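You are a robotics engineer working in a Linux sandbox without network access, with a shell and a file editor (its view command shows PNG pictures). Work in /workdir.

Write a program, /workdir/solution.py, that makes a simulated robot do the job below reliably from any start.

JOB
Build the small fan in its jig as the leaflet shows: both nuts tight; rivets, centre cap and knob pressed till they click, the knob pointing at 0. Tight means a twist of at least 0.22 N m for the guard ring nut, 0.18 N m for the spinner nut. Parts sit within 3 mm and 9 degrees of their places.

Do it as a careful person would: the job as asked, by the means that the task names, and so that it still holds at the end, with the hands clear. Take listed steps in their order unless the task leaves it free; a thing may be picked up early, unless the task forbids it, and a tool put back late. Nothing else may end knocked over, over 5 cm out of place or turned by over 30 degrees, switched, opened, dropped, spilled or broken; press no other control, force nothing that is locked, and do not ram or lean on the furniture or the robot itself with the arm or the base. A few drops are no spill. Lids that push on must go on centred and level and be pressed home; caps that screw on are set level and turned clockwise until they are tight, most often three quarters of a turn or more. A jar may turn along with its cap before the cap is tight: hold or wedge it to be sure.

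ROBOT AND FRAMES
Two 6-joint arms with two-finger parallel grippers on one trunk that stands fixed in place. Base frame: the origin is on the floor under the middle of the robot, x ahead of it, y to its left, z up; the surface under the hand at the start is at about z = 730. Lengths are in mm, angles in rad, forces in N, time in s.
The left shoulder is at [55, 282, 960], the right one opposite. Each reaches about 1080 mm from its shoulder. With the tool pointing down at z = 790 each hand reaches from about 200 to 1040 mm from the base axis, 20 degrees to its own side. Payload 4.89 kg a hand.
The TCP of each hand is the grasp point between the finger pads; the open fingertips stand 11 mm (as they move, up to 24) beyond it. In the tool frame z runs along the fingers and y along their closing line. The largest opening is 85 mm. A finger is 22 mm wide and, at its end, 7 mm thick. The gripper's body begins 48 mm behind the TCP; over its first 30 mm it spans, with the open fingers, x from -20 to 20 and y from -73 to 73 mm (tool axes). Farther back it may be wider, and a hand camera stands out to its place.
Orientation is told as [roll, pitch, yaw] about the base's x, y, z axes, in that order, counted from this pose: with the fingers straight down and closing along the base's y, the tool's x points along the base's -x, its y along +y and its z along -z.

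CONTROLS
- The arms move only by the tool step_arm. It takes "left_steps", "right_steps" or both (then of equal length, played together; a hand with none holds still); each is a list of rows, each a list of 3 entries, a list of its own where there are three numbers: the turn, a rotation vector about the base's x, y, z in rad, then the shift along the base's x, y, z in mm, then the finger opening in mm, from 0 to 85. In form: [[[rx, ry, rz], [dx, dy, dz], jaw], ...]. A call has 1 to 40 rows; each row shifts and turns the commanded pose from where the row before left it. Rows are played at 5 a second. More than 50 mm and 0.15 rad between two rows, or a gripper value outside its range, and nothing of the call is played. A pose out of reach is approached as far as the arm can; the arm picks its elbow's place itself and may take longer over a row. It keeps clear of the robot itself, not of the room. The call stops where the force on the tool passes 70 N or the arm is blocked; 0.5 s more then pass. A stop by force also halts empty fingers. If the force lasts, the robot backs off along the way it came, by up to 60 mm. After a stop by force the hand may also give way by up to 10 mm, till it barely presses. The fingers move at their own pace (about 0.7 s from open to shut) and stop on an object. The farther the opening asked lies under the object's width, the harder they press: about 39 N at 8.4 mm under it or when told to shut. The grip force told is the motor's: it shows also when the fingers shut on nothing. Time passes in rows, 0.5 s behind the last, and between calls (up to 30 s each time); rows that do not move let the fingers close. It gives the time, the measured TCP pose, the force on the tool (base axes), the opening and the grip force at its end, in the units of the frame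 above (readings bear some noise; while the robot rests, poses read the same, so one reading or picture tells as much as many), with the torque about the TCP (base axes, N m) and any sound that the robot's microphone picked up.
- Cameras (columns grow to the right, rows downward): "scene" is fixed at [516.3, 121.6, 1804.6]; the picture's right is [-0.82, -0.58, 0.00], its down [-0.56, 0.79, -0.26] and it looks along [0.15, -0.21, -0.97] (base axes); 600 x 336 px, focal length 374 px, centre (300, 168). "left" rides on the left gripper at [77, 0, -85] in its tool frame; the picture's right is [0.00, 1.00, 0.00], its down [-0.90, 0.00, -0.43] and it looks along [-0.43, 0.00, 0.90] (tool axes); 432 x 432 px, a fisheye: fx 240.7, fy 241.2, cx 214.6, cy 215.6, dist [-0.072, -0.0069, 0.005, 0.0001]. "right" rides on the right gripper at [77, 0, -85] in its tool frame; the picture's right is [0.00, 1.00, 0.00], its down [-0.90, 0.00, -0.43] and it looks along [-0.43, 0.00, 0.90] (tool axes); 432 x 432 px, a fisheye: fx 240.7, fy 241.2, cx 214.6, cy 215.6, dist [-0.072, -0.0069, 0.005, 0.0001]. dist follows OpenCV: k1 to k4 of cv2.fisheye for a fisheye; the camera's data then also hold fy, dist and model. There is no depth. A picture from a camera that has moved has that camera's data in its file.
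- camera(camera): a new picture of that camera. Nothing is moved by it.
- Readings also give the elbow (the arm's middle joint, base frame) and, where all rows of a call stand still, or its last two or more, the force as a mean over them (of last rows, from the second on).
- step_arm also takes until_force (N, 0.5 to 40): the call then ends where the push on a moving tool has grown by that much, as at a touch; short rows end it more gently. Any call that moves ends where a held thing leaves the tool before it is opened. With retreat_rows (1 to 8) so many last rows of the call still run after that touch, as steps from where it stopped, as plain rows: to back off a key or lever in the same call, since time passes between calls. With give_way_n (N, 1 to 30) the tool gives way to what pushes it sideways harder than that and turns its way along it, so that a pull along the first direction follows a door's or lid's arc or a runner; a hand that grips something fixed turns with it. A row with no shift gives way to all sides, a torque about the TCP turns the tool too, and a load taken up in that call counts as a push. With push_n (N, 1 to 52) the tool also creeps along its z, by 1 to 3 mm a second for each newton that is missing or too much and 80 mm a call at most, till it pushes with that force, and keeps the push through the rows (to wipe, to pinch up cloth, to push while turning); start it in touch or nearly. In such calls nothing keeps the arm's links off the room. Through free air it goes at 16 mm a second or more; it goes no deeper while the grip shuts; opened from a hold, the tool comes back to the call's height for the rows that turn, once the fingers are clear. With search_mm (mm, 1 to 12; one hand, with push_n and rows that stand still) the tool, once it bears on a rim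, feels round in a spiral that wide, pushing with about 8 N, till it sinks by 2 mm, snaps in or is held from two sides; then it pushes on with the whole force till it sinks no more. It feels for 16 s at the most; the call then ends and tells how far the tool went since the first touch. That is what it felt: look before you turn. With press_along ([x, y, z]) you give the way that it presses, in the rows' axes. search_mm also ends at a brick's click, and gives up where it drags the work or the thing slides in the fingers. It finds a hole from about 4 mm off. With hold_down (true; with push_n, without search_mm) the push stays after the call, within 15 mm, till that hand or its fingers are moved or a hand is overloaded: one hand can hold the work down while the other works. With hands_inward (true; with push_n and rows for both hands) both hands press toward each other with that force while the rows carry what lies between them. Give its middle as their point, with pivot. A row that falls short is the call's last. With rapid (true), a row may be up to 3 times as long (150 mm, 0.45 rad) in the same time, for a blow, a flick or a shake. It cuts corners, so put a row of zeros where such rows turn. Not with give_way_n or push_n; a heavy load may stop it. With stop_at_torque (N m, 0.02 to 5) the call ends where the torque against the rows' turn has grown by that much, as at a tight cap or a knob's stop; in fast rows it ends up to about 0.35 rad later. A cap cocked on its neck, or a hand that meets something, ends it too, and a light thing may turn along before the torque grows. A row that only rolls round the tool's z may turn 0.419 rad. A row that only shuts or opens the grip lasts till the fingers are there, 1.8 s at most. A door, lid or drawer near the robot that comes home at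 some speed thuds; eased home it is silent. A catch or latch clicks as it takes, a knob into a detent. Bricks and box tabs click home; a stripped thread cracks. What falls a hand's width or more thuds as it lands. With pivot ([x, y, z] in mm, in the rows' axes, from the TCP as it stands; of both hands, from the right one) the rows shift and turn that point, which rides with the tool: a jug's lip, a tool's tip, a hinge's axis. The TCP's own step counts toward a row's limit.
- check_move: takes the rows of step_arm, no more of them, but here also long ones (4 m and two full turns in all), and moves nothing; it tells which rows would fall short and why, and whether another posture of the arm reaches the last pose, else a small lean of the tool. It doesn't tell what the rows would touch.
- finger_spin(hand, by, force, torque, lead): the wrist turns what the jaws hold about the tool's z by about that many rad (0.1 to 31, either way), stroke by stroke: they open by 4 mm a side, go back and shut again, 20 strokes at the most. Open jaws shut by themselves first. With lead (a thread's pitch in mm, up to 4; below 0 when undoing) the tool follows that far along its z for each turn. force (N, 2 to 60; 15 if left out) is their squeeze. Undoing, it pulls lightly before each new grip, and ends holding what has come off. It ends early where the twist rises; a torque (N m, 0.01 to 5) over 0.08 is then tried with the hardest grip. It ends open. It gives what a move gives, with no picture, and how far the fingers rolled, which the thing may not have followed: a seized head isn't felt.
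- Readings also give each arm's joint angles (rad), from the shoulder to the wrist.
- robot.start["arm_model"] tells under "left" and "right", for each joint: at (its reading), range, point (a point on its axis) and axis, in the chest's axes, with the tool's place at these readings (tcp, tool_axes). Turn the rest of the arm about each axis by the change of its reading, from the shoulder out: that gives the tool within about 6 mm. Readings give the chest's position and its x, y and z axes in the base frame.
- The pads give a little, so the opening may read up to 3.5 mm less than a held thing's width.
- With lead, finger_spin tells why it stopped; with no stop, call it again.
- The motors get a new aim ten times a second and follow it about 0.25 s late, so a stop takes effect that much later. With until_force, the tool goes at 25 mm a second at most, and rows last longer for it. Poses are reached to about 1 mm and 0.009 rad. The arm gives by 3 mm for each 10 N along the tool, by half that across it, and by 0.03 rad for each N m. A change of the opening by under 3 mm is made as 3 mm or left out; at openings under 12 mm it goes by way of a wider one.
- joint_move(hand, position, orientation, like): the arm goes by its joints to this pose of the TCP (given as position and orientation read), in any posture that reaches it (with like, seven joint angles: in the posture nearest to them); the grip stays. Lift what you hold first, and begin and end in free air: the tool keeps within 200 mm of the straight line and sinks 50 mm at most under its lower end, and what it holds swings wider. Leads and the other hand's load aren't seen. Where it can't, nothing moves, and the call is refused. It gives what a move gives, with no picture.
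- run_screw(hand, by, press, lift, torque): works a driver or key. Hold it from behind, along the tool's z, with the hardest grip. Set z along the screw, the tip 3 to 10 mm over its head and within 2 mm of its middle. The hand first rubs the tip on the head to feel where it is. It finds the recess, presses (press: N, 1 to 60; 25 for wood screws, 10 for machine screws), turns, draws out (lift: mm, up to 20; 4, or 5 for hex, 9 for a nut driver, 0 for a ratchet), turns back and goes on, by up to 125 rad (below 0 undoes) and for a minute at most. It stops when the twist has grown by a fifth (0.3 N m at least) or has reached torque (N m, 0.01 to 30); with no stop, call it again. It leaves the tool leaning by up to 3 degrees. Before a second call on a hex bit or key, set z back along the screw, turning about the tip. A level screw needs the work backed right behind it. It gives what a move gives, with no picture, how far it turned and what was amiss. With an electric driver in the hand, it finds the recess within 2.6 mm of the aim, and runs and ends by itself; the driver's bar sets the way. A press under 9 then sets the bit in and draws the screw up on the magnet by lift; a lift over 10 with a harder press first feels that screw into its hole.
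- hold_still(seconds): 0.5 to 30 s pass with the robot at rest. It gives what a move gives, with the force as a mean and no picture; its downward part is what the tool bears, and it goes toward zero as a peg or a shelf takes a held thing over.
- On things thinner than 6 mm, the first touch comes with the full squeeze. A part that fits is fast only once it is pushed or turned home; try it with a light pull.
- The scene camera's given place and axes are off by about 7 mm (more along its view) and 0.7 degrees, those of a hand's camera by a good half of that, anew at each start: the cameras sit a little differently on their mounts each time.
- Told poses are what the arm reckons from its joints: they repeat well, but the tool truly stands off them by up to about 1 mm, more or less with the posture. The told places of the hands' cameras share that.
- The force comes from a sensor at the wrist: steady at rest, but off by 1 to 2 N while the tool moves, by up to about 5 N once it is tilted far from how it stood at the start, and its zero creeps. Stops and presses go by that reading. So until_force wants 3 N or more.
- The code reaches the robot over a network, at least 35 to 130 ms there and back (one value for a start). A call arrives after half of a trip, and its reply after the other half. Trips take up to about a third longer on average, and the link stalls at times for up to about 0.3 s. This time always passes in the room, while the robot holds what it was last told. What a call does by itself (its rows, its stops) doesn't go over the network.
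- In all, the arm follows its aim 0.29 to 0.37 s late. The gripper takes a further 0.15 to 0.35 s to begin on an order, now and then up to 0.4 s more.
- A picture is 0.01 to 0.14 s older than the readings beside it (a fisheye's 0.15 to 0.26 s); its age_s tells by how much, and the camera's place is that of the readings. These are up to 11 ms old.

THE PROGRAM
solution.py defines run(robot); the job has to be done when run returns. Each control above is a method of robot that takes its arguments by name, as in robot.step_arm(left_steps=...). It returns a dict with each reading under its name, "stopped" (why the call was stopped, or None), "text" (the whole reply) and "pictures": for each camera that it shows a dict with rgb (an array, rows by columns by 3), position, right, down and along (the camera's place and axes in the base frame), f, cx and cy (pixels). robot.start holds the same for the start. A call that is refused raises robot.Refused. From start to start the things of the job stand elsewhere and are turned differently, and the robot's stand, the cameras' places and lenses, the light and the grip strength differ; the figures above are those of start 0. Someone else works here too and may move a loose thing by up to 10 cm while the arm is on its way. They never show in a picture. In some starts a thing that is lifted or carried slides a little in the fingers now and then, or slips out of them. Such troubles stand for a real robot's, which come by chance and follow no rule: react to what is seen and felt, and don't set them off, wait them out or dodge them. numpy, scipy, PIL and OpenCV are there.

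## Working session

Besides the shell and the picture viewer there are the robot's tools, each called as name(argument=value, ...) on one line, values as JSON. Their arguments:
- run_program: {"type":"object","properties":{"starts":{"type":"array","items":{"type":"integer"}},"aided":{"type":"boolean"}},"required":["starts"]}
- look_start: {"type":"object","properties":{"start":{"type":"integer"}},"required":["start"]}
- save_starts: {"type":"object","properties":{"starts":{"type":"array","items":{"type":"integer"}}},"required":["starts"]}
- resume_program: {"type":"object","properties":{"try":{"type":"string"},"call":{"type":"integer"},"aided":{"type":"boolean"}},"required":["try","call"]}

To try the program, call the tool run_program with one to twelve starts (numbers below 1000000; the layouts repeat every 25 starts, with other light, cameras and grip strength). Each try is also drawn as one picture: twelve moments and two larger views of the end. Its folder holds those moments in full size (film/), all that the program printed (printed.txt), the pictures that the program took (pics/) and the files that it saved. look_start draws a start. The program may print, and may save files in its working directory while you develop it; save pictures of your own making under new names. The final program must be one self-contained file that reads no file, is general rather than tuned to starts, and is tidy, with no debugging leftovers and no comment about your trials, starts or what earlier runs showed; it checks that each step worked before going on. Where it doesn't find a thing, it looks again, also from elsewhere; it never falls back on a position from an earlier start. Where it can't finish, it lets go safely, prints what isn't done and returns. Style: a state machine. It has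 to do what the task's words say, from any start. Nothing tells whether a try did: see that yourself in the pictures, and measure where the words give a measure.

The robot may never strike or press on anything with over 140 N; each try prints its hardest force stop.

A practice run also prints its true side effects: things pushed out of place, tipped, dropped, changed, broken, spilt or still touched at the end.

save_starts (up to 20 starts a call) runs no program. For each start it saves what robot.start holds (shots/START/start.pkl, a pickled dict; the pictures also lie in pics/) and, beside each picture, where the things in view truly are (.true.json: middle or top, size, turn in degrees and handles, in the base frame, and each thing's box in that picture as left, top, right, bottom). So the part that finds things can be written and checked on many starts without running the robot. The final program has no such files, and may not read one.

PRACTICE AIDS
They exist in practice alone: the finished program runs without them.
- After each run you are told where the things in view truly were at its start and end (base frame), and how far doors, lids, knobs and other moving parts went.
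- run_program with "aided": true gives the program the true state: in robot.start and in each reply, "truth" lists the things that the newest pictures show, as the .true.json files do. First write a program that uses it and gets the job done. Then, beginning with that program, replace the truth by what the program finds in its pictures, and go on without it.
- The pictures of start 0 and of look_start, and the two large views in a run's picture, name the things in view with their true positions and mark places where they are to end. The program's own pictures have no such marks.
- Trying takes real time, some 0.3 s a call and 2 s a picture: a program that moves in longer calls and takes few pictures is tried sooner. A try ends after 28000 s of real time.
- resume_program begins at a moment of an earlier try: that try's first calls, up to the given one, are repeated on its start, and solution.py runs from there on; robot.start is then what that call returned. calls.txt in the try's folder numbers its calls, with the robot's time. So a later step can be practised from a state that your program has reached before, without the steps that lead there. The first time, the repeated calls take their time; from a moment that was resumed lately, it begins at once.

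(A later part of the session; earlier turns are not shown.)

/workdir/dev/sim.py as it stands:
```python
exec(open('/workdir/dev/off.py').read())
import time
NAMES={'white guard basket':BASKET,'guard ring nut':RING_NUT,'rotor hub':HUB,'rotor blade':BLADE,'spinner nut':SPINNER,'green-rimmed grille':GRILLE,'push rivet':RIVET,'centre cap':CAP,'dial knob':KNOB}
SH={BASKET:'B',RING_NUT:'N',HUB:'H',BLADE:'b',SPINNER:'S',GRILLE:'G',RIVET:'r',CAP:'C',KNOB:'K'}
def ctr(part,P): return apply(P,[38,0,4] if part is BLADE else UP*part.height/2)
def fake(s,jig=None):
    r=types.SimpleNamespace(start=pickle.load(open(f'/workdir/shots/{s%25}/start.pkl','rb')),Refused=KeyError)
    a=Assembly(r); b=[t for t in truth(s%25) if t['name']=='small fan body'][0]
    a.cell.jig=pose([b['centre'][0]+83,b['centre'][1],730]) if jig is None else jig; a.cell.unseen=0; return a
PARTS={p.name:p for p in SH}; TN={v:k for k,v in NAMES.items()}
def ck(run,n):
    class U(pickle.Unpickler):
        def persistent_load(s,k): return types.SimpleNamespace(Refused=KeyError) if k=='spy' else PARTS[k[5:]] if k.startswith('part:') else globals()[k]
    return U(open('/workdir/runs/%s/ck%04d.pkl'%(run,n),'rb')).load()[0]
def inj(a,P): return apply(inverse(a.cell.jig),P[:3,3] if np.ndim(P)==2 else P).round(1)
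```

```bash
cd /workdir && cat src/i_job.py
```

```text
# ---------------------------------------------------------------- the job

Thread = namedtuple("Thread", "pitch torque")
CLICK = "click"
# How far a part that is let go in its seat may be off: sideways, upward, tilted and turned.
Leeway = namedtuple("Leeway", "aside up tilt turn")
# entry: how far above its seat the part may first meet something.  rest: how far above it the part stands,
# at most, once it has gone in and before it is fastened.
Step = namedtuple("Step", "part entry rest fastening leeway")
STEPS = [Step(BASKET, 48.0, 2.5, None, Leeway(3.0, 2.0, 0.025, 0.016)),
         Step(RING_NUT, 45.0, 15.0, Thread(2.0, 0.34), None),
         Step(HUB, 27.0, 2.5, None, Leeway(3.0, 3.5, 0.1, 0.12)),
         *[Step(BLADE, 17.5, 3.0, None, Leeway(4.5, 5.0, 0.2, 0.12))] * 3,
         Step(SPINNER, 10.0, 9.5, Thread(1.0, 0.29), None),
         Step(GRILLE, 14.0, 3.5, None, Leeway(3.0, 2.0, 0.025, 0.03)),
         *[Step(RIVET, 16.0, 4.0, CLICK, None)] * 4,
         Step(CAP, 13.0, 3.0, CLICK, Leeway(3.0, 5.0, 0.1, np.pi)),
         Step(KNOB, 14.0, 3.0, CLICK, Leeway(3.0, 5.0, 0.1, 0.09))]
# Each part's seat: the part that it is centred on (else the motor), and its height.
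SEATS = {BASKET: (None, 84.0), RING_NUT: (None, 87.0), HUB: (None, 105.0), SPINNER: (HUB, 123.0),
         GRILLE: (BASKET, 127.5), CAP: (GRILLE, 160.0)}
BLADE_SEAT, KNOB_SEAT = np.array([14.7, 0.0, 3.0]), np.array([*DIAL[:2], 46.0])
# A lying rivet's pose in the jig frame as it goes from the right hand to the left.
HANDOVER = pose([-100.0, -180.0, 185.0], turn([-np.pi / 4, 0, 0])) @ pose(yaw=np.pi / 2)
MOST_SETBACKS = 9
TO_SEAT, TO_BOARD, TO_HOLE, TO_LEFT_HAND = "seat", "board", "hole", "left hand"


class Assembly:
    """The state machine.  Each state is a method that returns the next state; a setback leads to `recover`."""

    def __init__(self, robot):
        self.robot, self.cell = robot, Cell(robot)
        self.motor = None                # the jig frame, moved to the motor's axis: the fan has play in its jig
        self.setbacks, self.sweep = 0.0, []
        self.found = None                # the loose part that is being dealt with
        self.plan = self.errand = self.goal = None
        self.held, self.misfits = None, 0    # its pose in the tool frame, and its failures to go in from this grip

    def run(self, state=None):
        state = state or self.survey
        while state:
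            try:
                state = state()
            except (Setback, self.robot.Refused) as trouble:
                print(f"{self.step.part.name if self.step else 'end'}: {trouble}")
                self.setbacks += 1
                state = self.recover if self.setbacks < MOST_SETBACKS + 4 else self.report

    # ---- what is where

    @property
    def step(self):
        return STEPS[len(self.cell.built)] if len(self.cell.built) < len(STEPS) else None

    def wanted(self):
        return Counter(step.part for step in STEPS[len(self.cell.built):])

    def pose_of(self, part):
        return next(found.pose for found in self.cell.built if found.part is part)

    def seats(self):
        """The poses in which the present step's part may end."""
        part = self.step.part
        if part is BLADE:
            return self.vacant([P @ pose(BLADE_SEAT) for P in HUB.turns(self.pose_of(HUB))])
        if part is RIVET:
            return RIVET.turns(self.holes()[0])
        if part is KNOB:
            return [self.cell.in_jig(KNOB_SEAT)]
        base, height = SEATS[part]
        return part.turns(level(self.pose_of(base) if base else self.motor, self.motor[2, 3] + height))

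    def vacant(self, seats):
        taken = [found.pose for found in self.cell.built + self.cell.loose
                 if found.part is self.step.part and found is not self.found]
        return [P for P in seats if all(distance(P, other) > 9 for other in taken)]

    def holes(self):
        """The seats that still lack a rivet, the farthest from the left arm first."""
        return sorted(self.vacant(self.cell.holes()), key=lambda P: -distance(P, pose(self.cell.left.reach.base)))

    def follow_fan(self, views):
        """Move the fan, with all that is built on it and the goal, to where the views show its outer guard."""
        cell = self.cell
        guards = [found for found in cell.built if isinstance(found.part, Guard)]
        if guards and self.step.part not in (GRILLE, KNOB):
            part, before, _ = guards[-1]
            P, share = fit_turning(views, part, part.border, before, (2, 2, 0.3, 0.002, 0.002, 0.01), 0.055, search=4)
            if share > 0.3:
                shift = level(P, before[2, 3]) @ inverse(before)
                cell.built = [found._replace(pose=shift @ found.pose) for found in cell.built]
                self.motor, self.goal = pose(apply(shift, self.motor[:3, 3]), cell.jig[:3, :3]), shift @ self.goal

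    def view_fan(self):
        """Two views of the part that was put in last."""
        part = self.step.part
        target = apply(self.goal, part.middle) if part is KNOB else self.motor[:3, 3] + UP * POST_TOP
        views = self.cell.look_twice(self.plan.hand, target, max(part.viewing, 170.0), 0.0)
        self.follow_fan(views)
        return views

    def above_seat(self, T):
        """How far the held part is above its goal when the tool is at T."""
        return (T @ self.held)[2, 3] - self.goal[2, 3]

    # ---- handling

    def holding(self):
        width = self.plan.grasp.width
        return width - min(3.6, 0.6 * width) < self.plan.hand.width < width + 3.5

    def check_grip(self):
        if not self.holding():
            raise Setback(f"the fingers are {self.plan.hand.width:.1f} mm apart, not on the part")

    def lift(self, ways=(3, 7, 12, 18, 26), rest=2):
        hand = self.plan.hand
        hand.glide([self.cell.within_reach(hand, raised(hand.aim, way)) for way in ways], rest)

    def let_go(self, P):
        """Open the fingers and lift them clear; the part is then loose at that pose."""
        hand = self.plan.hand
        self.held, self.found = None, Found(self.found.part, P, SURE)
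        self.cell.loose.append(self.found)
        hand.grip(max(hand.width, self.plan.grasp.width + LETTING_GO))
        self.lift()

    def bring(self, height):
        """Carry the held part to that height above its goal, and see how it sits in the fingers."""
        cell, part, hand = self.cell, self.found.part, self.cell.take(self.plan.hand)
        cell.travel(hand, cell.within_reach(hand, raised(self.goal @ inverse(self.held), height)),
                    apply(self.held, part.body()))
        self.check_grip()
        view = hand.picture()
        self.held = in_hand(view, part, self.held)
        return view

    def look_over(self, target):
        self.cell.take_stock(self.cell.look(self.cell.hand_for(target), target, 280.0), self.wanted())

    # ---- states: finding and taking a part

    def survey(self):
        """Find the jig and see what lies around it."""
        cell = self.cell
        cell.survey()
        for number, place in enumerate(SWEEP):
            if number < 4 or self.wanted() - Counter(found.part for found in cell.loose):
                self.look_over(apply(cell.jig, [*place, 20.0]))
        cell.unseen, self.motor = 0.0, cell.jig
        return self.find

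    def find(self):
        """Choose a loose part of the step's kind; if none is known, look over the table for one."""
        cell, part = self.cell, self.step.part
        if self.setbacks >= MOST_SETBACKS:
            return self.finish
        in_the_way = [found for found in cell.loose if part is BASKET and self.setbacks < 3 and found.trust > 0.6
                      and not isinstance(found.part, (Guard, Blade)) and by_guard(cell, centre_of(found), 56.0)]
        known = in_the_way or [found for found in cell.loose if found.part is part]
        if known:
            self.found = max(known, key=lambda found: found.trust + cell.is_raised(found) - 0.25 * tilt_of(found.pose))
            return self.examine
        if not self.sweep:
            last = centre_of(self.found) if self.found else cell.jig[:3, 3]
            places = [apply(cell.jig, [*place, 20.0]) for place in SWEEP]
            self.sweep = sorted([np.array([*last[:2], places[0][2]]), *places], key=lambda p: np.linalg.norm(p - last))
        self.look_over(self.sweep.pop(0))
        if not self.sweep and not any(found.part is part for found in cell.loose):
            self.setbacks += 2
            raise Setback("it is not in sight")
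        return self.find

    def examine(self):
        """Measure the chosen part's pose from two sides."""
        cell, part, centre = self.cell, self.found.part, centre_of(self.found)
        views = cell.look_twice(cell.hand_for(centre), centre, part.viewing)
        cell.take_stock(views[-1], self.wanted())
        if cell.is_raised(self.found) and part is not RIVET:
            found = Found(part, *fit_near(views, part, self.found.pose, (4, 4, 4, 0.08, 0.08, 0.1), 8))
        else:
            found = locate(views, part, part.guesses(cell, centre), 10)
            found = locate(views, part, part.guesses(cell, centre_of(found)), 4) if found.trust > 0.1 else found
        seen = found.trust > LEAST_TRUST
        cell.loose = [other for other in cell.loose if other is not self.found and (
            other.part is not part or np.linalg.norm(centre_of(other) - (centre_of(found) if seen else centre)) > 9)]
        if not seen:
            self.setbacks += 0.34
            return self.find
        cell.loose.append(found)
        self.found, self.sweep = found, []
        return self.choose_grasp

    def choose_grasp(self):
        """Plan the move to the seat; where no grasp serves both ends, to a halt on the way."""
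        cell, step, found = self.cell, self.step, self.found
        cell.daring = 0.5 * int(self.setbacks)
        if found.part is not step.part:
            errand, plan = TO_BOARD, plan_aside(cell, found)
        else:
            lying = step.part is RIVET and tilt_of(found.pose) > 0.5
            goals, headroom = ([cell.jig @ HANDOVER], 0.0) if lying else (self.seats(), step.entry)
            errand, plan = TO_LEFT_HAND if lying else TO_SEAT, plan_move(cell, found, goals, headroom, True)
            if not plan and step.part is RIVET and cell.is_raised(found):
                self.goal = level(found.pose, goals[0][2, 3])
                return self.press_home
            if not plan and step.part is RIVET and not lying:
                errand, plan = TO_HOLE, plan_move(cell, found, RIVET.turns(self.holes()[-1]), headroom, True)
            if not plan:
                errand, plan = TO_BOARD, plan_halt(cell, found, goals, headroom)
        if not plan:
            cell.loose = [other for other in cell.loose if other is not found] + [found._replace(trust=0.1)]
            raise Setback("no grasp fits")
        self.errand, self.plan, self.goal = errand, plan, plan.goal
        self.setbacks += 0.0 if errand == TO_SEAT else 0.25
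        return self.pick

    def pick(self):
        """Look once more from just above the part, grip it and lift it."""
        cell, part, plan = self.cell, self.found.part, self.plan
        hand, P = cell.take(plan.hand), plan.pick @ inverse(plan.grasp.tool)
        hand.grip(plan.opening)
        cell.travel(hand, backed(plan.pick, APPROACH), rest=3)
        views, middle = [hand.picture()], pose(apply(P, part.middle))
        seen, share = best_fit(*(fit(views, part.shape, P, (3, 3, 0.2, 0.005, 0.005, 0.03), (3, 2, 1.5), search, middle)
                                 for search in (0, 6)))
        if share < 0.3:
            raise Setback("it is no longer where it was")
        pick = seen @ plan.grasp.tool
        hand.settle(backed(pick, 14.0), 0.7)
        if hand.touch(pick[:3, 3] - hand.aim[:3, 3], 5.0, 2.0) and distance(hand.at, pick) > 2.5:
            cell.blocked.append(pick)
            raise Setback("the fingers met something on the way down")
        shift = (hand.at[:3, 3] - pick[:3, 3]) @ pick[:3, :3] * [1, 0, 1]
        hand.grip(0)
        self.check_grip()
        self.held, self.misfits = inverse(plan.grasp.tool @ pose(shift)), 0
        cell.loose = [other for other in cell.loose if other is not self.found]
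        if self.step.fastening is CLICK and cell.is_raised(self.found) and hand.touch(UP * 5.0, 4.0, 1.0):
            self.goal = level(seen, self.seats()[0][2, 3])      # it withstands a light pull: it is home
            if part is KNOB:
                hand.twist(wrap(yaw_of(seen) - yaw_of(cell.jig)), 0.05, stop_at_torque=0.15)
            self.let_go(self.goal)
            return self.accept
        self.lift((2, 5, 9, 14, 19, 25, 32), rest=1)
        self.check_grip()
        return self.onward()

    def onward(self):
        """The state that goes on with the held part."""
        return {TO_BOARD: self.lay_down, TO_LEFT_HAND: self.hand_over}.get(self.errand, self.carry)

    def hand_over(self):
        """The left hand takes the rivet by its head, from the right hand that holds it by its shank."""
        cell, giver, taker = self.cell, self.cell.right, self.cell.left
        self.bring(0.0)
        grasp = RIVET.grasps(pose())[0]
        pick = giver.at @ self.held @ pose(yaw=np.pi) @ grasp.tool
        taker.jaw = opening = grasp.width + 14.0
        cell.travel(taker, pick @ pose(-UP * 90))
        taker.move(pick @ pose(-UP * 30), 20.0)
        taker.settle(pick @ pose(-UP * 14), 0.7)
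        if taker.touch(pick[:3, 3] - taker.aim[:3, 3], 5.0, 2.0) and distance(taker.at, pick) > 2.5:
            taker.move(pick @ pose(-UP * 90), 20.0)
            raise Setback("the left hand's fingers met something")
        taker.grip(0)
        if abs(taker.width - grasp.width) > 3.5:
            taker.grip(opening)
            taker.move(pick @ pose(-UP * 90), 20.0)
            raise Setback("the left hand did not get hold of it")
        giver.grip(self.plan.grasp.width + 14.0)
        self.plan, self.held = self.plan._replace(hand=taker, grasp=grasp, opening=opening), inverse(grasp.tool)
        taker.move(pick @ pose(-UP * 60), 10.0)
        return self.choose_hole

    def choose_hole(self):
        """The next hole if the hand reaches it; else any that it reaches, as a halt for the other hand."""
        cell, plan = self.cell, self.plan
        for self.errand, holes in ((TO_SEAT, self.holes()[:1]), (TO_HOLE, self.holes()[1:])):
            _, goal = plan_put(cell, plan.hand, plan.grasp, [P for hole in holes for P in RIVET.turns(hole)],
                               self.step.entry, cell.rings())
            if goal is not None:
                self.goal = goal
                return self.carry
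        return self.put_back

    # ---- states: building it in

    def carry(self):
        """Bring the part over its seat, and see where the seat is now."""
        part = self.step.part
        view = self.bring(self.step.entry + 5.0)
        self.follow_fan([view.past(apply(view.tool @ self.held, part.body()))])
        if part is BLADE:
            for P in [view.tool @ self.held] + [found.pose for found in self.cell.built if found.part is BLADE]:
                view = view.past(apply(P, BLADE.root()))
            self.follow_seat(view, HUB.shape, self.pose_of(HUB), (1.5, 1.5, 0.3, 0.012, 0.012, 0.04), 0)
        if part is KNOB:
            view = view.past(apply(view.tool @ self.held, KNOB.body()))
            self.follow_seat(view, dial_shape, self.goal @ pose(DIAL - KNOB_SEAT), (3, 3, 0.2, 1e-3, 1e-3, 1e-3), 6)
        return self.insert

    def follow_seat(self, view, shape, before, give, search):
        P, share = fit([view], shape, before, give, search=search)
        if share > 0.3:
            self.goal = P @ inverse(before) @ self.goal

    def insert(self):
        """Lower the part into its seat, feeling for the way in if it bears on a rim."""
        step, hand = self.step, self.plan.hand
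        hand.clicked, self.misfits = False, self.misfits + 1
        hand.settle(raised(self.goal @ inverse(self.held), step.entry), 0.4 if step.part is BLADE else 0.7)
        hand.touch(-UP * (step.entry + 2.5), 4.0, 1.5)
        on_post = POST_TOP - RIVET_SEAT + 1.8 if step.part is RIVET else -np.inf
        if self.above_seat(hand.at) > max(step.rest, on_post) or step.part is CAP:
            hand.press(6.0 if step.part is BLADE else 8.0, search_mm=2.0 if step.part is BLADE else 3.5)
        if self.above_seat(hand.at) < on_post:
            self.draw_to_post()
        self.check_grip()
        if self.above_seat(hand.at) > step.rest:
            raise Setback(f"it stands {self.above_seat(hand.at):.1f} mm above its seat")
        if isinstance(step.fastening, Thread):
            return self.screw
        if step.part is RIVET:
            self.goal = level(hand.at @ self.held, self.goal[2, 3])
        self.let_go(raised(self.goal, 2.5 * (step.fastening is CLICK)))
        if step.part is not RIVET:
            return self.inspect
        return self.accept if hand.clicked else self.choose_grasp if self.errand == TO_HOLE else self.press_home

    def draw_to_post(self):
        """A rivet that is through the tabs may bear on the post under them: draw it, and the fan, over the bore."""
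        hand = self.plan.hand
        for _ in range(3):
            ways = (apply(self.cell.jig, POSTS) - (hand.at @ self.held)[:3, 3]) * [1, 1, 0]
            way = min(ways, key=np.linalg.norm)
            if np.linalg.norm(way) < (2.0 if self.above_seat(hand.at) < self.step.rest - 0.5 else 0.8):
                break
            hand.touch(way, 9.0, 1.0)
            hand.touch(-UP * 6.0, 4.0, 1.0)
        if self.above_seat(hand.at) > self.step.rest - 0.5:
            hand.press(14.0, search_mm=2.5)

    def screw(self):
        """Run the nut down its thread stroke by stroke, slowly at the last, then tighten it.

        The strokes are made about the jig's axis, which draws the fan to the middle of the posts.
        """
        hand, thread, width = self.plan.hand, self.step.fastening, self.plan.grasp.width
        hand.move(raised(hand.aim, -1.0))
        for _ in range(16):
            near = self.above_seat(hand.at) < thread.pitch + 0.7
            if not hand.twist(hand.room_to_turn(1), 0.1 if near else 0.35, thread.pitch, stop_at_torque=0.12):
                break
            if self.above_seat(hand.at) < -2.0:
                break
            hand.grip(width + 10.0)
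            hand.move(shifted(hand.aim, (self.cell.jig - hand.aim)[:3, 3] * [1, 1, 0]), rest=0)
            hand.twist(-hand.room_to_turn(-1), 0.4)
            hand.grip(width - 3.0)
        for _ in range(3):
            hand.spin(by=4.0, force=20.0, torque=thread.torque, lead=thread.pitch)
            if hand.stopped:
                break
        gap = self.above_seat(hand.at)
        if "torque asked for" not in hand.stopped or gap > 3.0:
            print(f"{self.step.part.name}: it is not tight, {gap:.1f} mm above its seat")
            return self.unscrew
        self.let_go(self.goal)
        self.view_fan()
        return self.accept

    def unscrew(self):
        """Turn a nut that did not run true back off its thread, to set it on anew."""
        hand, thread = self.plan.hand, self.step.fastening
        self.setbacks += 1
        while self.above_seat(hand.at) < self.step.rest - 1.0:
            before = hand.at
            hand.spin(by=-20.0, force=30.0, lead=-thread.pitch)
            if distance(before, hand.at) < thread.pitch:
                break
        hand.grip(0)
        return self.recover

    def inspect(self):
        """See from two sides that the part sits in its seat."""
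        step, leeway, views = self.step, self.step.leeway, self.view_fan()
        P, share = fit_near(views, step.part, step.part.settled(self.goal), (3, 3, 2, 0.04, 0.05, 0.15), 5)
        if share < 0.25:
            raise Setback("it cannot be seen in its seat")
        shift, turned = P[:3, 3] - self.goal[:3, 3], abs(wrap(yaw_of(P) - yaw_of(self.goal)))
        if (np.linalg.norm(shift[:2]) > leeway.aside or shift[2] > leeway.up or tilt_of(P) > leeway.tilt
                or turned > leeway.turn + 0.005 * self.setbacks):
            raise Setback("it does not sit true in its seat")
        self.goal = level(P, self.goal[2, 3])
        return self.press_home if step.fastening is CLICK and not self.plan.hand.clicked else self.accept

    def press_home(self):
        """Press on the part's top with the shut fingertips till it clicks."""
        cell = self.cell
        hand, T = plan_press(cell, self.goal[:3, 3] + UP * self.step.part.height, cell.rings(without=self.found))
        self.plan, hand.clicked, hand.jaw = self.plan._replace(hand=cell.take(hand)), False, 0.0
        cell.travel(hand, raised(T, 10.0), rest=5)
        hand.touch(-UP * 13.0, 4.0, 1.5)
        for force in (30.0, 51.0, 52.0):
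            if not hand.clicked:
                hand.press(force)
        self.lift((4, 12, 22))
        if not hand.clicked:
            raise Setback("it did not click")
        if self.step.part is RIVET:
            self.view_fan()
        return self.accept

    def accept(self):
        """The step is done."""
        cell = self.cell
        cell.loose = [other for other in cell.loose if other is not self.found]
        cell.built.append(Found(self.step.part, self.goal, SURE))
        self.found, self.setbacks, cell.blocked = None, 0.0, []
        return self.find if self.step else self.finish

    # ---- states: setting down, recovering and ending

    def lay_down(self):
        """Set the held part down at its goal on the board."""
        hand = self.plan.hand
        self.misfits += 1
        self.bring(18.0)
        hand.settle(raised(self.goal @ inverse(self.held), 14.0), 0.7)
        hand.touch(-UP * 18.0, 4.0, 1.5)
        self.let_go(self.found.part.settled(self.goal))
        return self.find

    def put_back(self):
        """Choose a place for the held part, to let go of it and take it anew."""
        cell, plan, part = self.cell, self.plan, self.found.part
        grasp = plan.grasp._replace(tool=inverse(self.held))
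        held = Found(part, plan.hand.at @ self.held, SURE)
        places = [part.turns(self.found.pose)] + [resting(held, floor) for floor in free_places(cell, held)[:30]]
        for goals in places:
            _, goal = plan_put(cell, plan.hand, grasp, goals, APPROACH, cell.rings())
            if goal is not None:
                self.errand, self.goal = TO_BOARD, goal
                return self.lay_down
        raise Setback("there is no place to put it down")

    def recover(self):
        """Get the hand clear, then try again from where things stand, or give up."""
        if self.motor is None:
            return self.survey if self.setbacks < 3 else self.finish
        if self.step and self.plan:
            hand = self.plan.hand
            hand.play([], rest=4)
            if self.held is not None and not self.holding():
                self.found, self.held = Found(self.found.part, hand.at @ self.held, 0.5), None
                if distance(self.found.pose, self.goal) < self.step.entry + 12:
                    self.cell.loose.append(self.found._replace(pose=self.goal))
            if self.held is None:
                hand.grip(max(hand.width, self.plan.opening) if hand.width > 1 else 0)
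            self.lift()
        if self.held is not None:
            return self.onward() if self.misfits < 2 and self.setbacks < MOST_SETBACKS else self.put_back
        return self.find if self.step else self.finish

    def finish(self):
        for hand in (self.cell.right, self.cell.left):
            self.cell.park(hand)
        return self.report

    def report(self):
        missing = [step.part.name for step in STEPS[len(self.cell.built):]]
        print("Not done: " + ", ".join(missing) if missing else "The fan is built.")


def run(robot):
    Assembly(robot).run()
```

```bash
cd /workdir && cat tmp/tumble.py tmp/t4.py dev/e11.py dev/main.py dev/harness.py; ls runs 2>/dev/null | tail -5; ls
```

```text
def attitudes(part):
    """Rotations spread over all the attitudes that look different."""
    count, yaws = (70, np.arange(20) * np.pi / 10) if part is BLADE else (160, [0.0])
    tilts = np.arccos(np.linspace(1, -1, count))
    return [Rotation.from_euler("zyz", [yaw, tilt, 2.4 * k]).as_matrix() for k, tilt in enumerate(tilts) for yaw in yaws]


def evidence(views, part, P):
    """The edge points that the views bear out, less those that they do not, per view."""
    total = 0.0
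    for view in views:
        for edge in joined(part.any_side(apply(inverse(P), view.eye))):
            found, across, good, seen = view.seek(P, edge, 1.5)
            total += np.sum(good) - 0.7 * np.sum(seen & ~good)
    return total / len(views)


def locate_tumbled(views, part, spot, floor):
    """The pose of a part that may lie any way up near the spot, on a floor of about that height."""
    def promise(P):
        return sum(view.best_offset(P, joined(part.any_side(apply(inverse(P), view.eye))), 20, 4.0)[1] for view in views)

    def refit(P, give, reaches, search=0):
        return fit(views, part.any_side, P, give, reaches, search, pose(apply(P, part.middle)))

    guesses = [pose(spot, R) @ pose(-part.middle) for R in attitudes(part)]
    guesses = [raised(P, floor - apply(P, part.body())[:, 2].min()) for P in guesses]
    rough = [refit(P, (15, 15, 15, 0.2, 0.2, 0.2), (7, 5, 4, 3), 20) for P in sorted(guesses, key=promise)[-16:]]
    flip = pose(part.middle, turn([np.pi, 0, 0])) @ pose(-part.middle)
    fits = []
    for P, _ in sorted(rough, key=lambda result: result[1])[-4:]:
        for T in (P, P @ flip):
            if part.marks(views[0].eye):
                T = best_turn(views, part, T, np.pi / part.folds)
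            fits.append(refit(T, (4, 4, 4, 0.1, 0.1, 0.1), (4, 3, 2, 1.5)))
    global ALL; ALL=[(round(evidence(views,part,P)),round(s,2),round(np.degrees(tilt_of(P)))) for P,s in fits]
    return max(fits, key=lambda result: evidence(views, part, result[0]))
exec(open('/workdir/dev/sim.py').read()); exec(open('/workdir/tmp/tumble.py').read())
import re
from multiprocessing import Pool
cases=[]
for d in sorted(glob.glob('/workdir/runs/024*')):
    for l in open(d+'/log.txt'):
        g=re.match(r'DROP (.*) row.*tilt (\d+) yaw (\S+) views \[(\d+), (\d+)\]',l)
        if g and (int(g[2])>14 or len(sys.argv)>1): cases.append((d,g[1],int(g[2]),float(g[3]),int(g[4]),int(g[5])))
def one(c):
    d,name,tilt,yaw,n,m=c; V=[loadv(d,n),loadv(d,m)]; part=PARTS[name]; rng=np.random.default_rng(n)
    t=[t for t in V[0].truth if t['name']==TN[part] and t['tilt']==tilt and abs(t['yaw']-yaw)<2][0]; c=np.array(t['centre'],float)
    spot=c+heading(np.radians(yaw))*15*(part is BLADE)+rng.normal(0,4,3)
    t0=time.time(); P,share=locate_tumbled(V,part,spot,739.0)
    s='%s %d %s t%d -> t%.0f err %s share %.2f %.0fs'%(d[-3:],n,SH[part],tilt,np.degrees(tilt_of(P)),(ctr(part,P)-c).round(),share,time.time()-t0)
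    return s+' '+str(sorted(set(ALL),reverse=True)[:4]),overlay(V[0],[(part.any_side,P)],c,64 if part is BLADE else 48,2.25 if part is BLADE else 3,label='%s t%d'%(d[-3:],tilt))
with Pool(2) as p: R=p.map(one,cases,1)
for s,_ in R: print(s)
sheet([r[1] for r in R][:18],6)

# ---- drop experiment: how do parts come to rest?
import random
def drop_travel(a, rng, most=9):
    hand=a.plan.hand; cell=a.cell; part=a.found.part; rows=[]
    glide=hand.glide; hand.glide=lambda path,rest=2: rows.extend(path)
    try: cell.travel(hand, cell.within_reach(hand, raised(a.goal @ inverse(a.held), 30)), apply(a.held, part.body()))
    finally: del hand.glide
    k=rng.randint(0,min(most,len(rows)-1)); out=[]
    for j,T in enumerate(rows[:k+3]):
        shift,rot=difference(hand.aim,T); out.append([rot.round(3).tolist(),shift.round(1).tolist(),0.0 if j<k-1 else min(85.0,a.plan.grasp.width+14)]); hand.aim=T
    hand.read(a.robot.step_arm(**{hand.name+'_steps':out})); hand.aim=hand.at; hand.jaw=min(85.0,a.plan.grasp.width+14); hand.play([],rest=5)
    return k
class Dropper(Assembly):
    part=BLADE
    step=property(lambda s: next(x for x in STEPS if x.part is s.part))
    def seats(s):
        hub=s.cell.in_jig([0,0,115])
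        if s.part is BLADE: return [P@pose(BLADE_SEAT) for P in HUB.turns(hub)]
        if s.part is RIVET: return RIVET.turns(s.cell.in_jig([*POSTS[2,:2],135]))
        return s.part.turns(s.cell.in_jig([0,0,135]))
def run(robot):
    a=Dropper(Spy(robot)); cell=a.cell; a.survey(); rng=random.Random(int(cell.left.at[0,3]*10))
    todo=[f for p in (BLADE,CAP,KNOB,SPINNER,HUB,RING_NUT) for f in cell.loose if f.part is p and f.trust>0.6]
    for f in todo:
        a.part=f.part; a.found=f; a.setbacks=0
        for trial in range(4):
            try:
                if a.examine()!=a.choose_grasp: note('DROP not seen',f.part.name); break
                a.choose_grasp(); a.pick(); z0=a.plan.pick[:3,3]; k=drop_travel(a,rng); hand=a.plan.hand; at=hand.at[:3,3]
                c0=apply(hand.at@a.held,f.part.middle); a.held=None
                cell.park(hand); a.robot.camera(camera='scene')
                L=[t for t in a.robot.truth if t['name']==NAMES[f.part] and all(np.linalg.norm(np.array(t['centre'])-apply(o.pose,[38,0,4]))>7 for o in cell.loose if o.part is BLADE and f.part is BLADE)]
                if not L: note('DROP lost',f.part.name,k); break
                t=min(L,key=lambda t:np.linalg.norm(t['centre']-c0)); c=np.array(t['centre'],float)
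                V=cell.look_twice(cell.hand_for(c),c,f.part.viewing)
                note('DROP',f.part.name,'row',k,'up %.0f'%(at[2]-z0[2]),'from',apply(inverse(cell.jig),c0)[:2].round(),'to',apply(inverse(cell.jig),c).round(),'tilt',t['tilt'],'yaw',t['yaw'],'views',[v.n for v in V])
                cell.take_stock(V[-1],a.wanted())
                near=[o for o in cell.loose if o.part is f.part and np.linalg.norm(centre_of(o)-c)<25]
                if t['tilt']>45 or not near:
                    cell.loose.append(Found(CAP,pose(c-UP*5),2.0)); note('DROP end',len(near)); break
                a.found=near[0]
            except (Setback,robot.Refused) as e:
                note('DROP trouble',f.part.name,e)
                try:
                    if a.plan: a.plan.hand.grip(70); a.held=None; a.lift()
                except Setback: pass
                break
NAMES={BASKET:'white guard basket',RING_NUT:'guard ring nut',HUB:'rotor hub',BLADE:'rotor blade',SPINNER:'spinner nut',GRILLE:'green-rimmed grille',RIVET:'push rivet',CAP:'centre cap',KNOB:'dial knob'}
PARTS={p.name:p for p in NAMES}
_pid=_P.persistent_id
_P.persistent_id=lambda s,o: 'part:'+o.name if isinstance(o,Part) else _pid(s,o)
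def restore(robot, run, n):
    import glob
    d=glob.glob('/workdir/runs/'+run)[0]; spy=Spy(robot,n)
    class U(pickle.Unpickler):
        def persistent_load(s,k): return spy if k=='spy' else PARTS[k[5:]] if k.startswith('part:') else globals()[k]
    a,_=U(open(d+'/ck%04d.pkl'%n,'rb')).load(); return a
def vs_truth(a,part,P):
    L=[t for t in (a.robot.truth or []) if t['name']==NAMES[part]]; c=apply(P,[38,0,4] if part is BLADE else UP*part.height/2)
    s='%s@%s t%.0f'%(part.name,apply(inverse(a.cell.jig),c).round(1).tolist(),np.degrees(tilt_of(P)))
    if not L: return s
    t=min(L,key=lambda t:np.linalg.norm(t['centre']-c))
    y=np.degrees(wrap(yaw_of(P)-np.radians(t['yaw']+90*(part is not BLADE)),2*np.pi/part.folds)) if part.folds else 0
    return s+' err%s truetilt %s dyaw %.0f'%((c-t['centre']).round(1).tolist(),t['tilt'],y)
def _wrap(name):
    f=getattr(Assembly,name)
    def g(self,*A,**K):
        note('STATE',name,'n',self.robot.n,'t%.0f'%self.robot.last['time'])
        if name in('find','choose_grasp','carry','recover') : checkpoint(self,name)
        try: r=f(self,*A,**K)
        except (Setback,self.robot.Refused) as e: note('SETBACK',name,self.robot.n,e); raise
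        if name=='examine': note('EXAM',r.__name__,'%.2f'%self.found.trust,vs_truth(self,self.found.part,self.found.pose))
        if name=='survey': note('LOOSE',[(x.part.name,round(float(x.trust),2),apply(inverse(self.cell.jig),centre_of(x))[:2].round().tolist()) for x in self.cell.loose])
        if name=='choose_grasp':
            p=self.plan; d=lambda T:'%.0f/%.0f'%(np.degrees(np.arccos(min(1,-T[2,2]))),np.degrees(p.hand.reach.solve(T).roll))
            note('PLAN',p.hand.name,'cost %.2f w %.0f open %.0f'%(p.cost,p.grasp.width,p.opening),'pick',d(p.pick),'put',d(p.goal@p.grasp.tool),self.errand)
        if name=='carry': note('HELD',vs_truth(self,self.found.part,self.plan.hand.at@self.held),'vs plan',np.r_[difference(inverse(self.plan.grasp.tool),self.held)].round(2).tolist())
        return r
    g.__name__=name; setattr(Assembly,name,g)
for _n in 'survey find examine choose_grasp pick hand_over choose_hole carry insert screw unscrew inspect press_home lay_down put_back recover finish'.split(): _wrap(_n)
_accept=Assembly.accept
def _acc(self):
    F=[(t['centre'],t['yaw']) for t in self.robot.truth or [] if t['name']=='small fan body']
    note('DONE',len(self.cell.built),'t%.0f'%self.robot.last['time'],vs_truth(self,self.step.part,self.goal),'fan',apply(inverse(self.cell.jig),self.motor[:3,3])[:2].round(1),'%.1f'%np.degrees(yaw_of(([self.cell.jig]+[x.pose for x in self.cell.built if x.part is BASKET])[-1])-yaw_of(self.cell.jig)),F); return _accept(self)
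Assembly.accept=_acc
_fit=fit
def fit(views,shape,guess,sigma,reaches=(4,3,2,1.5),search=0,about=None):
    P,sh=_fit(views,shape,guess,sigma,reaches,search,about); fr=sys._getframe(1); who=fr.f_code.co_name
    while who in('<genexpr>','fit_turning','fit_near'): fr=fr.f_back; who=fr.f_code.co_name
    if who not in('locate','spot_jig'):
        note('FIT',who,[v.n for v in views],'share %.2f'%sh,np.r_[difference(guess,P)].round(2).tolist())
        nm=getattr(getattr(shape,'__self__',None),'name','dial'); pickle.dump((nm,guess,P,[v.n for v in views]),open('fit%04d_%s_%s.pkl'%(views[0].n,who,nm[:3]),'wb'))
    return P,sh
def run(robot):
    if RESUME: a=restore(robot,*RESUME[:2]); a.run(getattr(a,RESUME[2]))
    else: Assembly(Spy(robot)).run()
RESUME=None

# ================= development harness (not part of the final program)
import pickle, os, sys, time as _time
np.set_printoptions(suppress=True, linewidth=200, precision=2)
LOG = open('log.txt', 'w', buffering=1)
def note(*a): print(*a, file=LOG)
class Spy:
    def __init__(s, robot, n=0): s.r = robot; s.n = n; s.start = robot.start; s.Refused = robot.Refused; s.truth = robot.start.get('truth'); s.last = robot.start; s.start.setdefault('arm_model', pickle.load(open('/workdir/shots/0/start.pkl','rb'))['arm_model'])
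    def __getattr__(s, name):
        def call(**kw):
            r = getattr(s.r, name)(**kw); s.n += 1
            if 'truth' in r: s.truth = r['truth']
            if name == 'camera': note('#%d camera %s' % (s.n, kw['camera'])); return r
            if name == 'check_move': note('#%d check_move' % s.n, r['text'][:200]); return r
            s.last = r
            h = kw.get('hand') or ('left' if 'left_steps' in kw else 'right' if 'right_steps' in kw else getattr(s, 'h', 'right')); s.h = h
            o = {k: (np.round(v, 2).tolist() if not isinstance(v, (str, bool)) else v) for k, v in kw.items() if not k.endswith('_steps') and k != 'hand'}
            rows = kw.get(h + '_steps'); d = '' if rows is None else '%dr d%s j%.0f' % (len(rows), np.round(np.sum([q[1] for q in rows], 0), 1).tolist(), rows[-1][2])
            extra = [l for l in r['text'].split('\n') if not l.startswith(('left_', 'right_', 'time', 'chest', 'left joints', 'right joints'))]
            f = lambda v: ','.join('%g' % x for x in v)
            note('#%d t%.0f %s %s %s %s-> %s o %s F %s T %s w %g/%.0f %s' % (s.n, r['time'], h[0].upper(), '' if name == 'step_arm' else name, d, o or '', f(r[h + '_position']), f(r[h + '_orientation']), f(r[h + '_wrist_force']), f(r[h + '_torque']), r[h + '_grip_width'], r[h + '_finger_force'], ' | '.join(extra)))
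            return r
        return call
    def __getstate__(s): return {}
    def __setstate__(s, d): pass
_picture = Hand.picture
def _spy_picture(self):
    v = _picture(self); v.n = self.robot.n
    pickle.dump(dict(name=self.name, rgb=v.rgb, told=v.told, mount=self.mount, at=self.at, width=self.width, focal=v.focal, centre=v.centre, dist=v.dist, truth=self.robot.truth), open('v%04d.pkl' % v.n, 'wb'))
    return v
Hand.picture = _spy_picture
def truth_of(robot, name): return [t for t in robot.truth if t['name'] == name]
class _P(pickle.Pickler):
    def persistent_id(s, o):
        if isinstance(o, Spy): return 'spy'
        if (isinstance(o, type) or callable(o) and hasattr(o, '__code__')) and getattr(o, '__qualname__', '') in globals() and globals()[o.__qualname__] is o and o.__module__ == Spy.__module__: return o.__qualname__
def checkpoint(c, label='', extra=None):
    n = c.robot.n
    with open('ck%04d.pkl' % n, 'wb') as f: _P(f).dump((c, extra))
    pass
def restore(robot, run, n):
    import glob
    d = glob.glob('/workdir/runs/%03d_*' % run)[0]; spy = Spy(robot, n)
    class U(pickle.Unpickler):
        def persistent_load(s, k): return spy if k == 'spy' else globals()[k]
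    c, extra = U(open(d + '/ck%04d.pkl' % n, 'rb')).load()
    return spy, c, extra
def true_pose(robot, name, k=0):
    t = truth_of(robot, name)[k]; note('TRUTH', name, t['centre'], t['yaw'], t['tilt'])
    return pose(np.array(t['centre'], float) - UP * t['size'][2] / 2, yaw=np.radians(t['yaw'] + 90))
def dev_pick(c, h, P, z, width, yaw=0.0, lean=0.0, jaw=0, extra=16):
    """grip part at P (bottom frame) with the fingertips at height z over its bottom"""
    G = tool_pose([0, 0, z], yaw, lean) @ pose([0, 0, -fingertip(width)])
    W = pose(P[:3, 3]) @ G
    h.grip(width + extra); c.travel(h, raised(W, 35)); h.picture()
    h.move(W, stride=6, until_force=8); h.grip(jaw); h.picture(); h.move(raised(h.aim, 40), stride=10, rest=2); h.picture()
    return inverse(P) @ W
def spin(h, **kw):
    h.read(h.robot.finger_spin(hand=h.name, **kw)); h.aim = h.at; h.jaw = h.width
_play = Hand.play
def _spy_play(self, *a, **k):
    r = _play(self, *a, **k); d, w = difference(self.aim, self.at)
    if np.abs(d).max() > 0.9 or np.abs(w).max() > 0.01: note('   off aim', d.round(1), w.round(3).tolist())
    return r
Hand.play = _spy_play
023_start123
024_start105
024_start106
024_start109
024_start110
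build.sh
dev
pics
runs
shots
solution.py
src
start0
tmp
```

```bash
cd /workdir && cat dev/off.py dev/sim.py dev/lg.sh dev/sum.sh build.sh
```

```text
"""offline helpers: loads the program's sources"""
import glob,pickle,types,json,sys
for f in sorted(glob.glob('/workdir/src/*.py')): exec(compile(open(f).read(),f,'exec'))
np.set_printoptions(suppress=True,linewidth=200,precision=2)
def RUN(n): return glob.glob('/workdir/runs/%03d_*'%n)[0] if isinstance(n,int) else n
def loadv(run,n=None,mount=None):
    f=run if n is None else RUN(run)+'/v%04d.pkl'%n
    d=pickle.load(open(f,'rb')); T=d['told']
    pic=dict(rgb=d['rgb'],f=d['focal'][0],fy=d['focal'][1],cx=d['centre'][0],cy=d['centre'][1],dist=d['dist'],right=T[:3,0],down=T[:3,1],along=T[:3,2],position=T[:3,3])
    v=View(pic,types.SimpleNamespace(mount=d['mount'] if mount is None else mount,at=d['at'],width=d['width'])); v.truth=d['truth']; v.name=d['name']; v.n=int(f[-8:-4]); return v
def allv(run): return [loadv(f) for f in sorted(glob.glob(RUN(run)+'/v*.pkl'))]
def startv(s,h):
    d=pickle.load(open(f'/workdir/shots/{s}/start.pkl','rb')); r,p,y=d[h+'_orientation']
    return View(d['pictures'][h],types.SimpleNamespace(mount=np.zeros(6),at=tool_pose(d[h+'_position'],y,-p,r),width=85))
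def overlay(v,items=(),centre=None,half=60,scale=4,mask=False,label=''):
    im=v.rgb[...,::-1].copy()
    if mask: im[v.free==0]=im[v.free==0]//2+np.array([90,0,90],np.uint8)
    im=cv2.resize(im,None,fx=scale,fy=scale,interpolation=cv2.INTER_CUBIC)
    for shape,T in items:
        for e in shape(apply(inverse(T),v.eye)):
            for p in v.project(apply(T,e.points)): cv2.circle(im,tuple(np.round(((p+.5)*scale-.5)*4).astype(int)),4,(0,0,255),-1,cv2.LINE_AA,2)
    if centre is not None:
        c=v.project(centre) if len(centre)==3 else np.array(centre); c=np.clip(c,half,431-half).astype(int)
        im=im[int((c[1]-half)*scale):int((c[1]+half)*scale),int((c[0]-half)*scale):int((c[0]+half)*scale)].copy()
    cv2.putText(im,'%s %s'%(getattr(v,'n',''),label),(4,14),0,0.5,(0,255,255),1,cv2.LINE_AA)
    return im
def grid(v,T,ax,hw,hh,res,step=5):
    u,w={'z':([0,-1,0],[-1,0,0]),'x':([0,-1,0],[0,0,-1]),'y':([1,0,0],[0,0,-1])}[ax]
    A,B=np.meshgrid(np.arange(-hw,hw+1e-6,res),np.arange(-hh,hh+1e-6,res))
    uv=v.project(apply(T,A[...,None]*np.array(u)+B[...,None]*np.array(w))).astype(np.float32)
    im=cv2.remap(v.rgb,uv[...,0],uv[...,1],cv2.INTER_CUBIC)[...,::-1].copy(); ov=im.copy()
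    for a in np.arange(-(hw//step)*step,hw+1,step): x=int(round((a+hw)/res)); cv2.line(ov,(x,0),(x,im.shape[0]),(255,255,0),1)
    for b in np.arange(-(hh//step)*step,hh+1,step): y=int(round((b+hh)/res)); cv2.line(ov,(0,y),(im.shape[1],y),(255,255,0),1)
    im=cv2.addWeighted(im,0.75,ov,0.25,0)
    for a in np.arange(-(hw//step)*step,hw+1,step): cv2.putText(im,'%g'%(a*sum(u)+0),(int((a+hw)/res)+2,12),0,0.4,(0,255,255),1)
    for b in np.arange(-(hh//step)*step,hh+1,step): cv2.putText(im,'%g'%(b*sum(w)+0),(2,int((b+hh)/res)-2),0,0.4,(0,255,255),1)
    return im
def sheet(ims,cols,out='/workdir/tmp/m.png'):
    H=max(i.shape[0] for i in ims); W=max(i.shape[1] for i in ims)
    ims=[cv2.copyMakeBorder(i,0,H-i.shape[0]+3,0,W-i.shape[1]+3,cv2.BORDER_CONSTANT) for i in ims]
    while len(ims)%cols: ims.append(np.zeros_like(ims[0]))
    cv2.imwrite(out,np.vstack([np.hstack(ims[i:i+cols]) for i in range(0,len(ims),cols)]))
def truth(s):
    out=[]
    for c in ['scene','left','right']:
        for t in json.load(open(f'/workdir/shots/{s}/pics/000_{c}.true.json'))['things']:
            if not any(o['name']==t['name'] and o['centre']==t['centre'] for o in out): out.append(t)
    return out
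def views_of(r):
    out={}
    for l in open(f'/workdir/runs/{r}/log.txt'):
        if l.startswith('VIEW'): _,n,lab=l.strip().split(' ',2); out.setdefault(lab,[]).append(loadv('/workdir/runs/'+r,int(n)))
    return out
def jig_of(r): return pickle.load(open(f'/workdir/runs/{r}/jig.pkl','rb'))
exec(open('/workdir/dev/off.py').read())
import time
NAMES={'white guard basket':BASKET,'guard ring nut':RING_NUT,'rotor hub':HUB,'rotor blade':BLADE,'spinner nut':SPINNER,'green-rimmed grille':GRILLE,'push rivet':RIVET,'centre cap':CAP,'dial knob':KNOB}
SH={BASKET:'B',RING_NUT:'N',HUB:'H',BLADE:'b',SPINNER:'S',GRILLE:'G',RIVET:'r',CAP:'C',KNOB:'K'}
def ctr(part,P): return apply(P,[38,0,4] if part is BLADE else UP*part.height/2)
def fake(s,jig=None):
    r=types.SimpleNamespace(start=pickle.load(open(f'/workdir/shots/{s%25}/start.pkl','rb')),Refused=KeyError)
    a=Assembly(r); b=[t for t in truth(s%25) if t['name']=='small fan body'][0]
    a.cell.jig=pose([b['centre'][0]+83,b['centre'][1],730]) if jig is None else jig; a.cell.unseen=0; return a
PARTS={p.name:p for p in SH}; TN={v:k for k,v in NAMES.items()}
def ck(run,n):
    class U(pickle.Unpickler):
        def persistent_load(s,k): return types.SimpleNamespace(Refused=KeyError) if k=='spy' else PARTS[k[5:]] if k.startswith('part:') else globals()[k]
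    return U(open('/workdir/runs/%s/ck%04d.pkl'%(run,n),'rb')).load()[0]
def inj(a,P): return apply(inverse(a.cell.jig),P[:3,3] if np.ndim(P)==2 else P).round(1)
#!/bin/bash
# lg.sh rundir [from call] [to call] [width]
grep -v "^left_\|^right_\|^chest\| camera \(left\|right\)\|^time" /workdir/runs/$1/log.txt | sed 's/the commanded pose now lies.*//; s/the force on the tool changed by as much as was asked/TOUCH/; s/stopped in row/row/; s/ (\(right\|left\) hand)//' | awk -v n=${2:-0} -v m=${3:-99999} 'BEGIN{p=(n==0)} /^#/{k=substr($1,2)+0; if(k>=n)p=1; if(k>m)p=0} p' | cut -c1-${4:-330}
#!/bin/bash
grep -E "^(SETBACK|PLAN|EXAM|HELD|DONE|FIT|LOOSE)" /workdir/runs/$1/log.txt | cut -c1-${2:-190}
#!/bin/bash
# build.sh [dev files]: without one, the plain program
cd /workdir
if [ -n "$1" ]; then cat src/*.py dev/harness.py dev/main.py $(for f in "$@"; do [ $f != dev/main.py ] && echo $f; done) > solution.py; else cat src/*.py > solution.py; fi
python3 - <<'P'
import ast,builtins,symtable
s=open('/workdir/solution.py').read(); t=symtable.symtable(s,'s','exec')
known={x.get_name() for x in t.get_symbols() if x.is_assigned() or x.is_imported() or x.is_namespace()}|set(dir(builtins))
def walk(t):
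    for x in t.get_symbols():
        if x.is_global() and x.is_referenced() and x.get_name() not in known: print('UNDEFINED',x.get_name(),'in',t.get_name())
    for c in t.get_children(): walk(c)
walk(t); print('built',s.count('\n'),'lines')
P
```

```bash
cd /workdir && for d in runs/023*; do echo "== $d $(grep -c '^DONE' $d/log.txt)"; grep -E "^SETBACK" $d/log.txt | cut -c1-130 | head -5; done; grep -h "^DROP" runs/024*/log.txt | sed 's/views.*//' | cut -c6-120
```

```text
== runs/023_start100 5
SETBACK carry 191 the right hand was held up: stopped in row 9 (right hand): the held thing left the tool; the commanded pose is n
SETBACK find 257 it is not in sight
SETBACK find 284 it is not in sight
SETBACK find 319 it is not in sight
== runs/023_start101 14
== runs/023_start102 14
SETBACK insert 322 it stands 4.9 mm above its seat
== runs/023_start103 14
== runs/023_start104 11
SETBACK choose_grasp 383 no grasp fits
SETBACK choose_grasp 390 no grasp fits
SETBACK choose_grasp 397 no grasp fits
SETBACK choose_grasp 404 no grasp fits
SETBACK choose_grasp 411 no grasp fits
== runs/023_start108 14
SETBACK insert 130 it stands 2.7 mm above its seat
== runs/023_start111 14
SETBACK pick 189 the right hand was held up: stopped in row 8 (right hand): the held thing left the tool; the commanded pose is no
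== runs/023_start114 14
SETBACK carry 46 the left hand was held up: stopped in row 4 (left hand): the held thing left the tool; the commanded pose is now 
SETBACK pick 209 the right hand was held up: stopped in row 8 (right hand): the held thing left the tool; the commanded pose is no
SETBACK insert 405 it stands 5.0 mm above its seat
SETBACK insert 413 it stands 13.3 mm above its seat
SETBACK insert 453 it stands 5.0 mm above its seat
== runs/023_start115 14
SETBACK lay_down 217 the right hand was held up: stopped in row 9 (right hand): the held thing left the tool; the commanded pose i
== runs/023_start118 1
SETBACK find 112 it is not in sight
SETBACK find 141 it is not in sight
SETBACK find 170 it is not in sight
== runs/023_start121 14
== runs/023_start123 12
SETBACK carry 48 the left hand was held up: stopped in row 7 (left hand): the held thing left the tool; the commanded pose is now 
SETBACK pick 476 the right hand was held up: out of reach
SETBACK recover 479 the right hand was held up: out of reach
SETBACK recover 482 the right hand was held up: out of reach
SETBACK recover 485 the right hand was held up: out of reach
blade row 2 up 108 from [-107. -142.] to [-138. -150.   13.] tilt 13 yaw -1.0 
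trouble blade no grasp fits
blade row 3 up 125 from [-97. -77.] to [-178. -108.   23.] tilt 30 yaw -9.0 
not seen blade
blade row 3 up 72 from [ -84. -174.] to [-149. -224.   13.] tilt 13 yaw -3.0 
blade row 8 up 127 from [  6. -69.] to [ -62. -124.   14.] tilt 24 yaw 0.0 
trouble blade no grasp fits
centre cap row 3 up 73 from [-129.  279.] to [-159.  345.   17.] tilt 0 yaw 44.0 
centre cap row 7 up 119 from [-75. 162.] to [-101.  218.   17.] tilt 0 yaw 32.0 
trouble centre cap it is no longer where it was
knob row 1 up 63 from [-155.  260.] to [-188.  319.   17.] tilt 0 yaw -10.0 
knob row 4 up 87 from [-117.  200.] to [-135.  333.   17.] tilt 0 yaw 94.0 
knob row 4 up 62 from [-107.  263.] to [-122.  306.   17.] tilt 0 yaw 68.0 
knob row 6 up 76 from [-86. 211.] to [-97. 241.  17.] tilt 0 yaw 37.0 
spinner nut row 8 up 128 from [-52.  75.] to [-107.  102.   24.] tilt 124 yaw 117.0 
end 1
hub row 4 up 127 from [-93.  96.] to [-169.  196.   18.] tilt 180 yaw 158.0 
end 0
guard ring nut row 2 up 128 from [-124.   73.] to [-153.   89.   16.] tilt 0 yaw -95.0 
guard ring nut row 7 up 156 from [-17.  11.] to [-66.  45.  16.] tilt 0 yaw -129.0 
trouble guard ring nut no grasp fits
blade row 7 up 125 from [-15. -38.] to [-167.  -59.   30.] tilt 109 yaw 162.0 
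end 0
blade row 9 up 119 from [ 14. -42.] to [-65. -64.  13.] tilt 13 yaw 7.0 
trouble blade no grasp fits
blade row 6 up 119 from [ -39. -122.] to [-65. -64.  13.] tilt 13 yaw 7.0 
trouble blade no grasp fits
trouble centre cap the left hand was held up: stopped in row 8 (left hand): the held thing left the tool; the comma
knob row 6 up 128 from [-79. 143.] to [-89. 144.  17.] tilt 0 yaw 124.0 
knob row 9 up 128 from [-51.  83.] to [-58. 103.  17.] tilt 0 yaw -178.0 
knob row 6 up 130 from [-34.  59.] to [-47.  83.  17.] tilt 0 yaw -166.0 
trouble knob no grasp fits
spinner nut row 5 up 129 from [-122.  139.] to [-146.  175.   29.] tilt 34 yaw -24.0 
end 0
trouble hub the fingers met something on the way down
guard ring nut row 0 up 122 from [-153.   91.] to [-168.  101.   16.] tilt 0 yaw -95.0 
guard ring nut row 0 up 92 from [-145.   86.] to [-166.  101.   16.] tilt 0 yaw -94.0 
guard ring nut row 8 up 156 from [-17.  10.] to [-53.  39.  16.] tilt 0 yaw -66.0 
trouble guard ring nut no grasp fits
blade row 6 up 124 from [-107.  -88.] to [-143. -134.   16.] tilt 6 yaw 22.0 
blade row 4 up 129 from [-103.  -79.] to [-132. -133.   17.] tilt 5 yaw 41.0 
blade row 5 up 129 from [-87. -47.] to [-143.  -80.   26.] tilt 140 yaw 129.0 
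end 1
not seen blade
blade row 5 up 92 from [-110. -147.] to [-143.  -80.   26.] tilt 140 yaw 129.0 
end 1
centre cap row 6 up 90 from [-130.  239.] to [-159.  307.   17.] tilt 0 yaw -79.0 
end 0
knob row 3 up 81 from [-159.  191.] to [-186.  245.   17.] tilt 0 yaw -177.0 
knob row 2 up 77 from [-133.  174.] to [-166.  224.   17.] tilt 0 yaw -166.0 
knob row 6 up 128 from [-64.  86.] to [-50. 178.  17.] tilt 180 yaw 47.0 
end 0
spinner nut row 4 up 128 from [-89.  86.] to [-129.  123.   19.] tilt 0 yaw 7.0 
spinner nut row 5 up 129 from [-57.  55.] to [-116.  110.   28.] tilt 30 yaw 38.0 
end 0
hub row 5 up 127 from [-118.   95.] to [-149.  122.   18.] tilt 0 yaw 52.0 
hub row 8 up 143 from [-30.  24.] to [-17.  65.  34.] tilt 90 yaw -168.0 
end 0
trouble guard ring nut the fingers met something on the way down
blade row 5 up 119 from [-55. -99.] to [-120. -141.   13.] tilt 13 yaw 1.0 
trouble blade no grasp fits
blade row 7 up 126 from [-15. -37.] to [-70. -50.  13.] tilt 13 yaw 4.0 
trouble blade no grasp fits
blade row 6 up 119 from [ -39. -123.] to [-70. -50.  13.] tilt 13 yaw 4.0 
trouble blade no grasp fits
centre cap row 9 up 129 from [-61. 129.] to [-125.  186.   25.] tilt 155 yaw -66.0 
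end 1
knob row 0 up 57 from [-147.  264.] to [-168.  304.   17.] tilt 0 yaw -70.0 
end 0
spinner nut row 1 up 70 from [-130.  188.] to [-170.  245.   19.] tilt 0 yaw -90.0 
spinner nut row 5 up 128 from [-91. 132.] to [-95. 188.  37.] tilt 103 yaw -74.0 
end 0
hub row 3 up 127 from [-108.  112.] to [-148.  149.   27.] tilt 24 yaw -86.0 
hub row 5 up 127 from [-58.  59.] to [-104.  123.   18.] tilt 180 yaw 154.0 
end 0
guard ring nut row 9 up 156 from [0. 1.] to [-50.  82.  16.] tilt 180 yaw 69.0 
end 1
```

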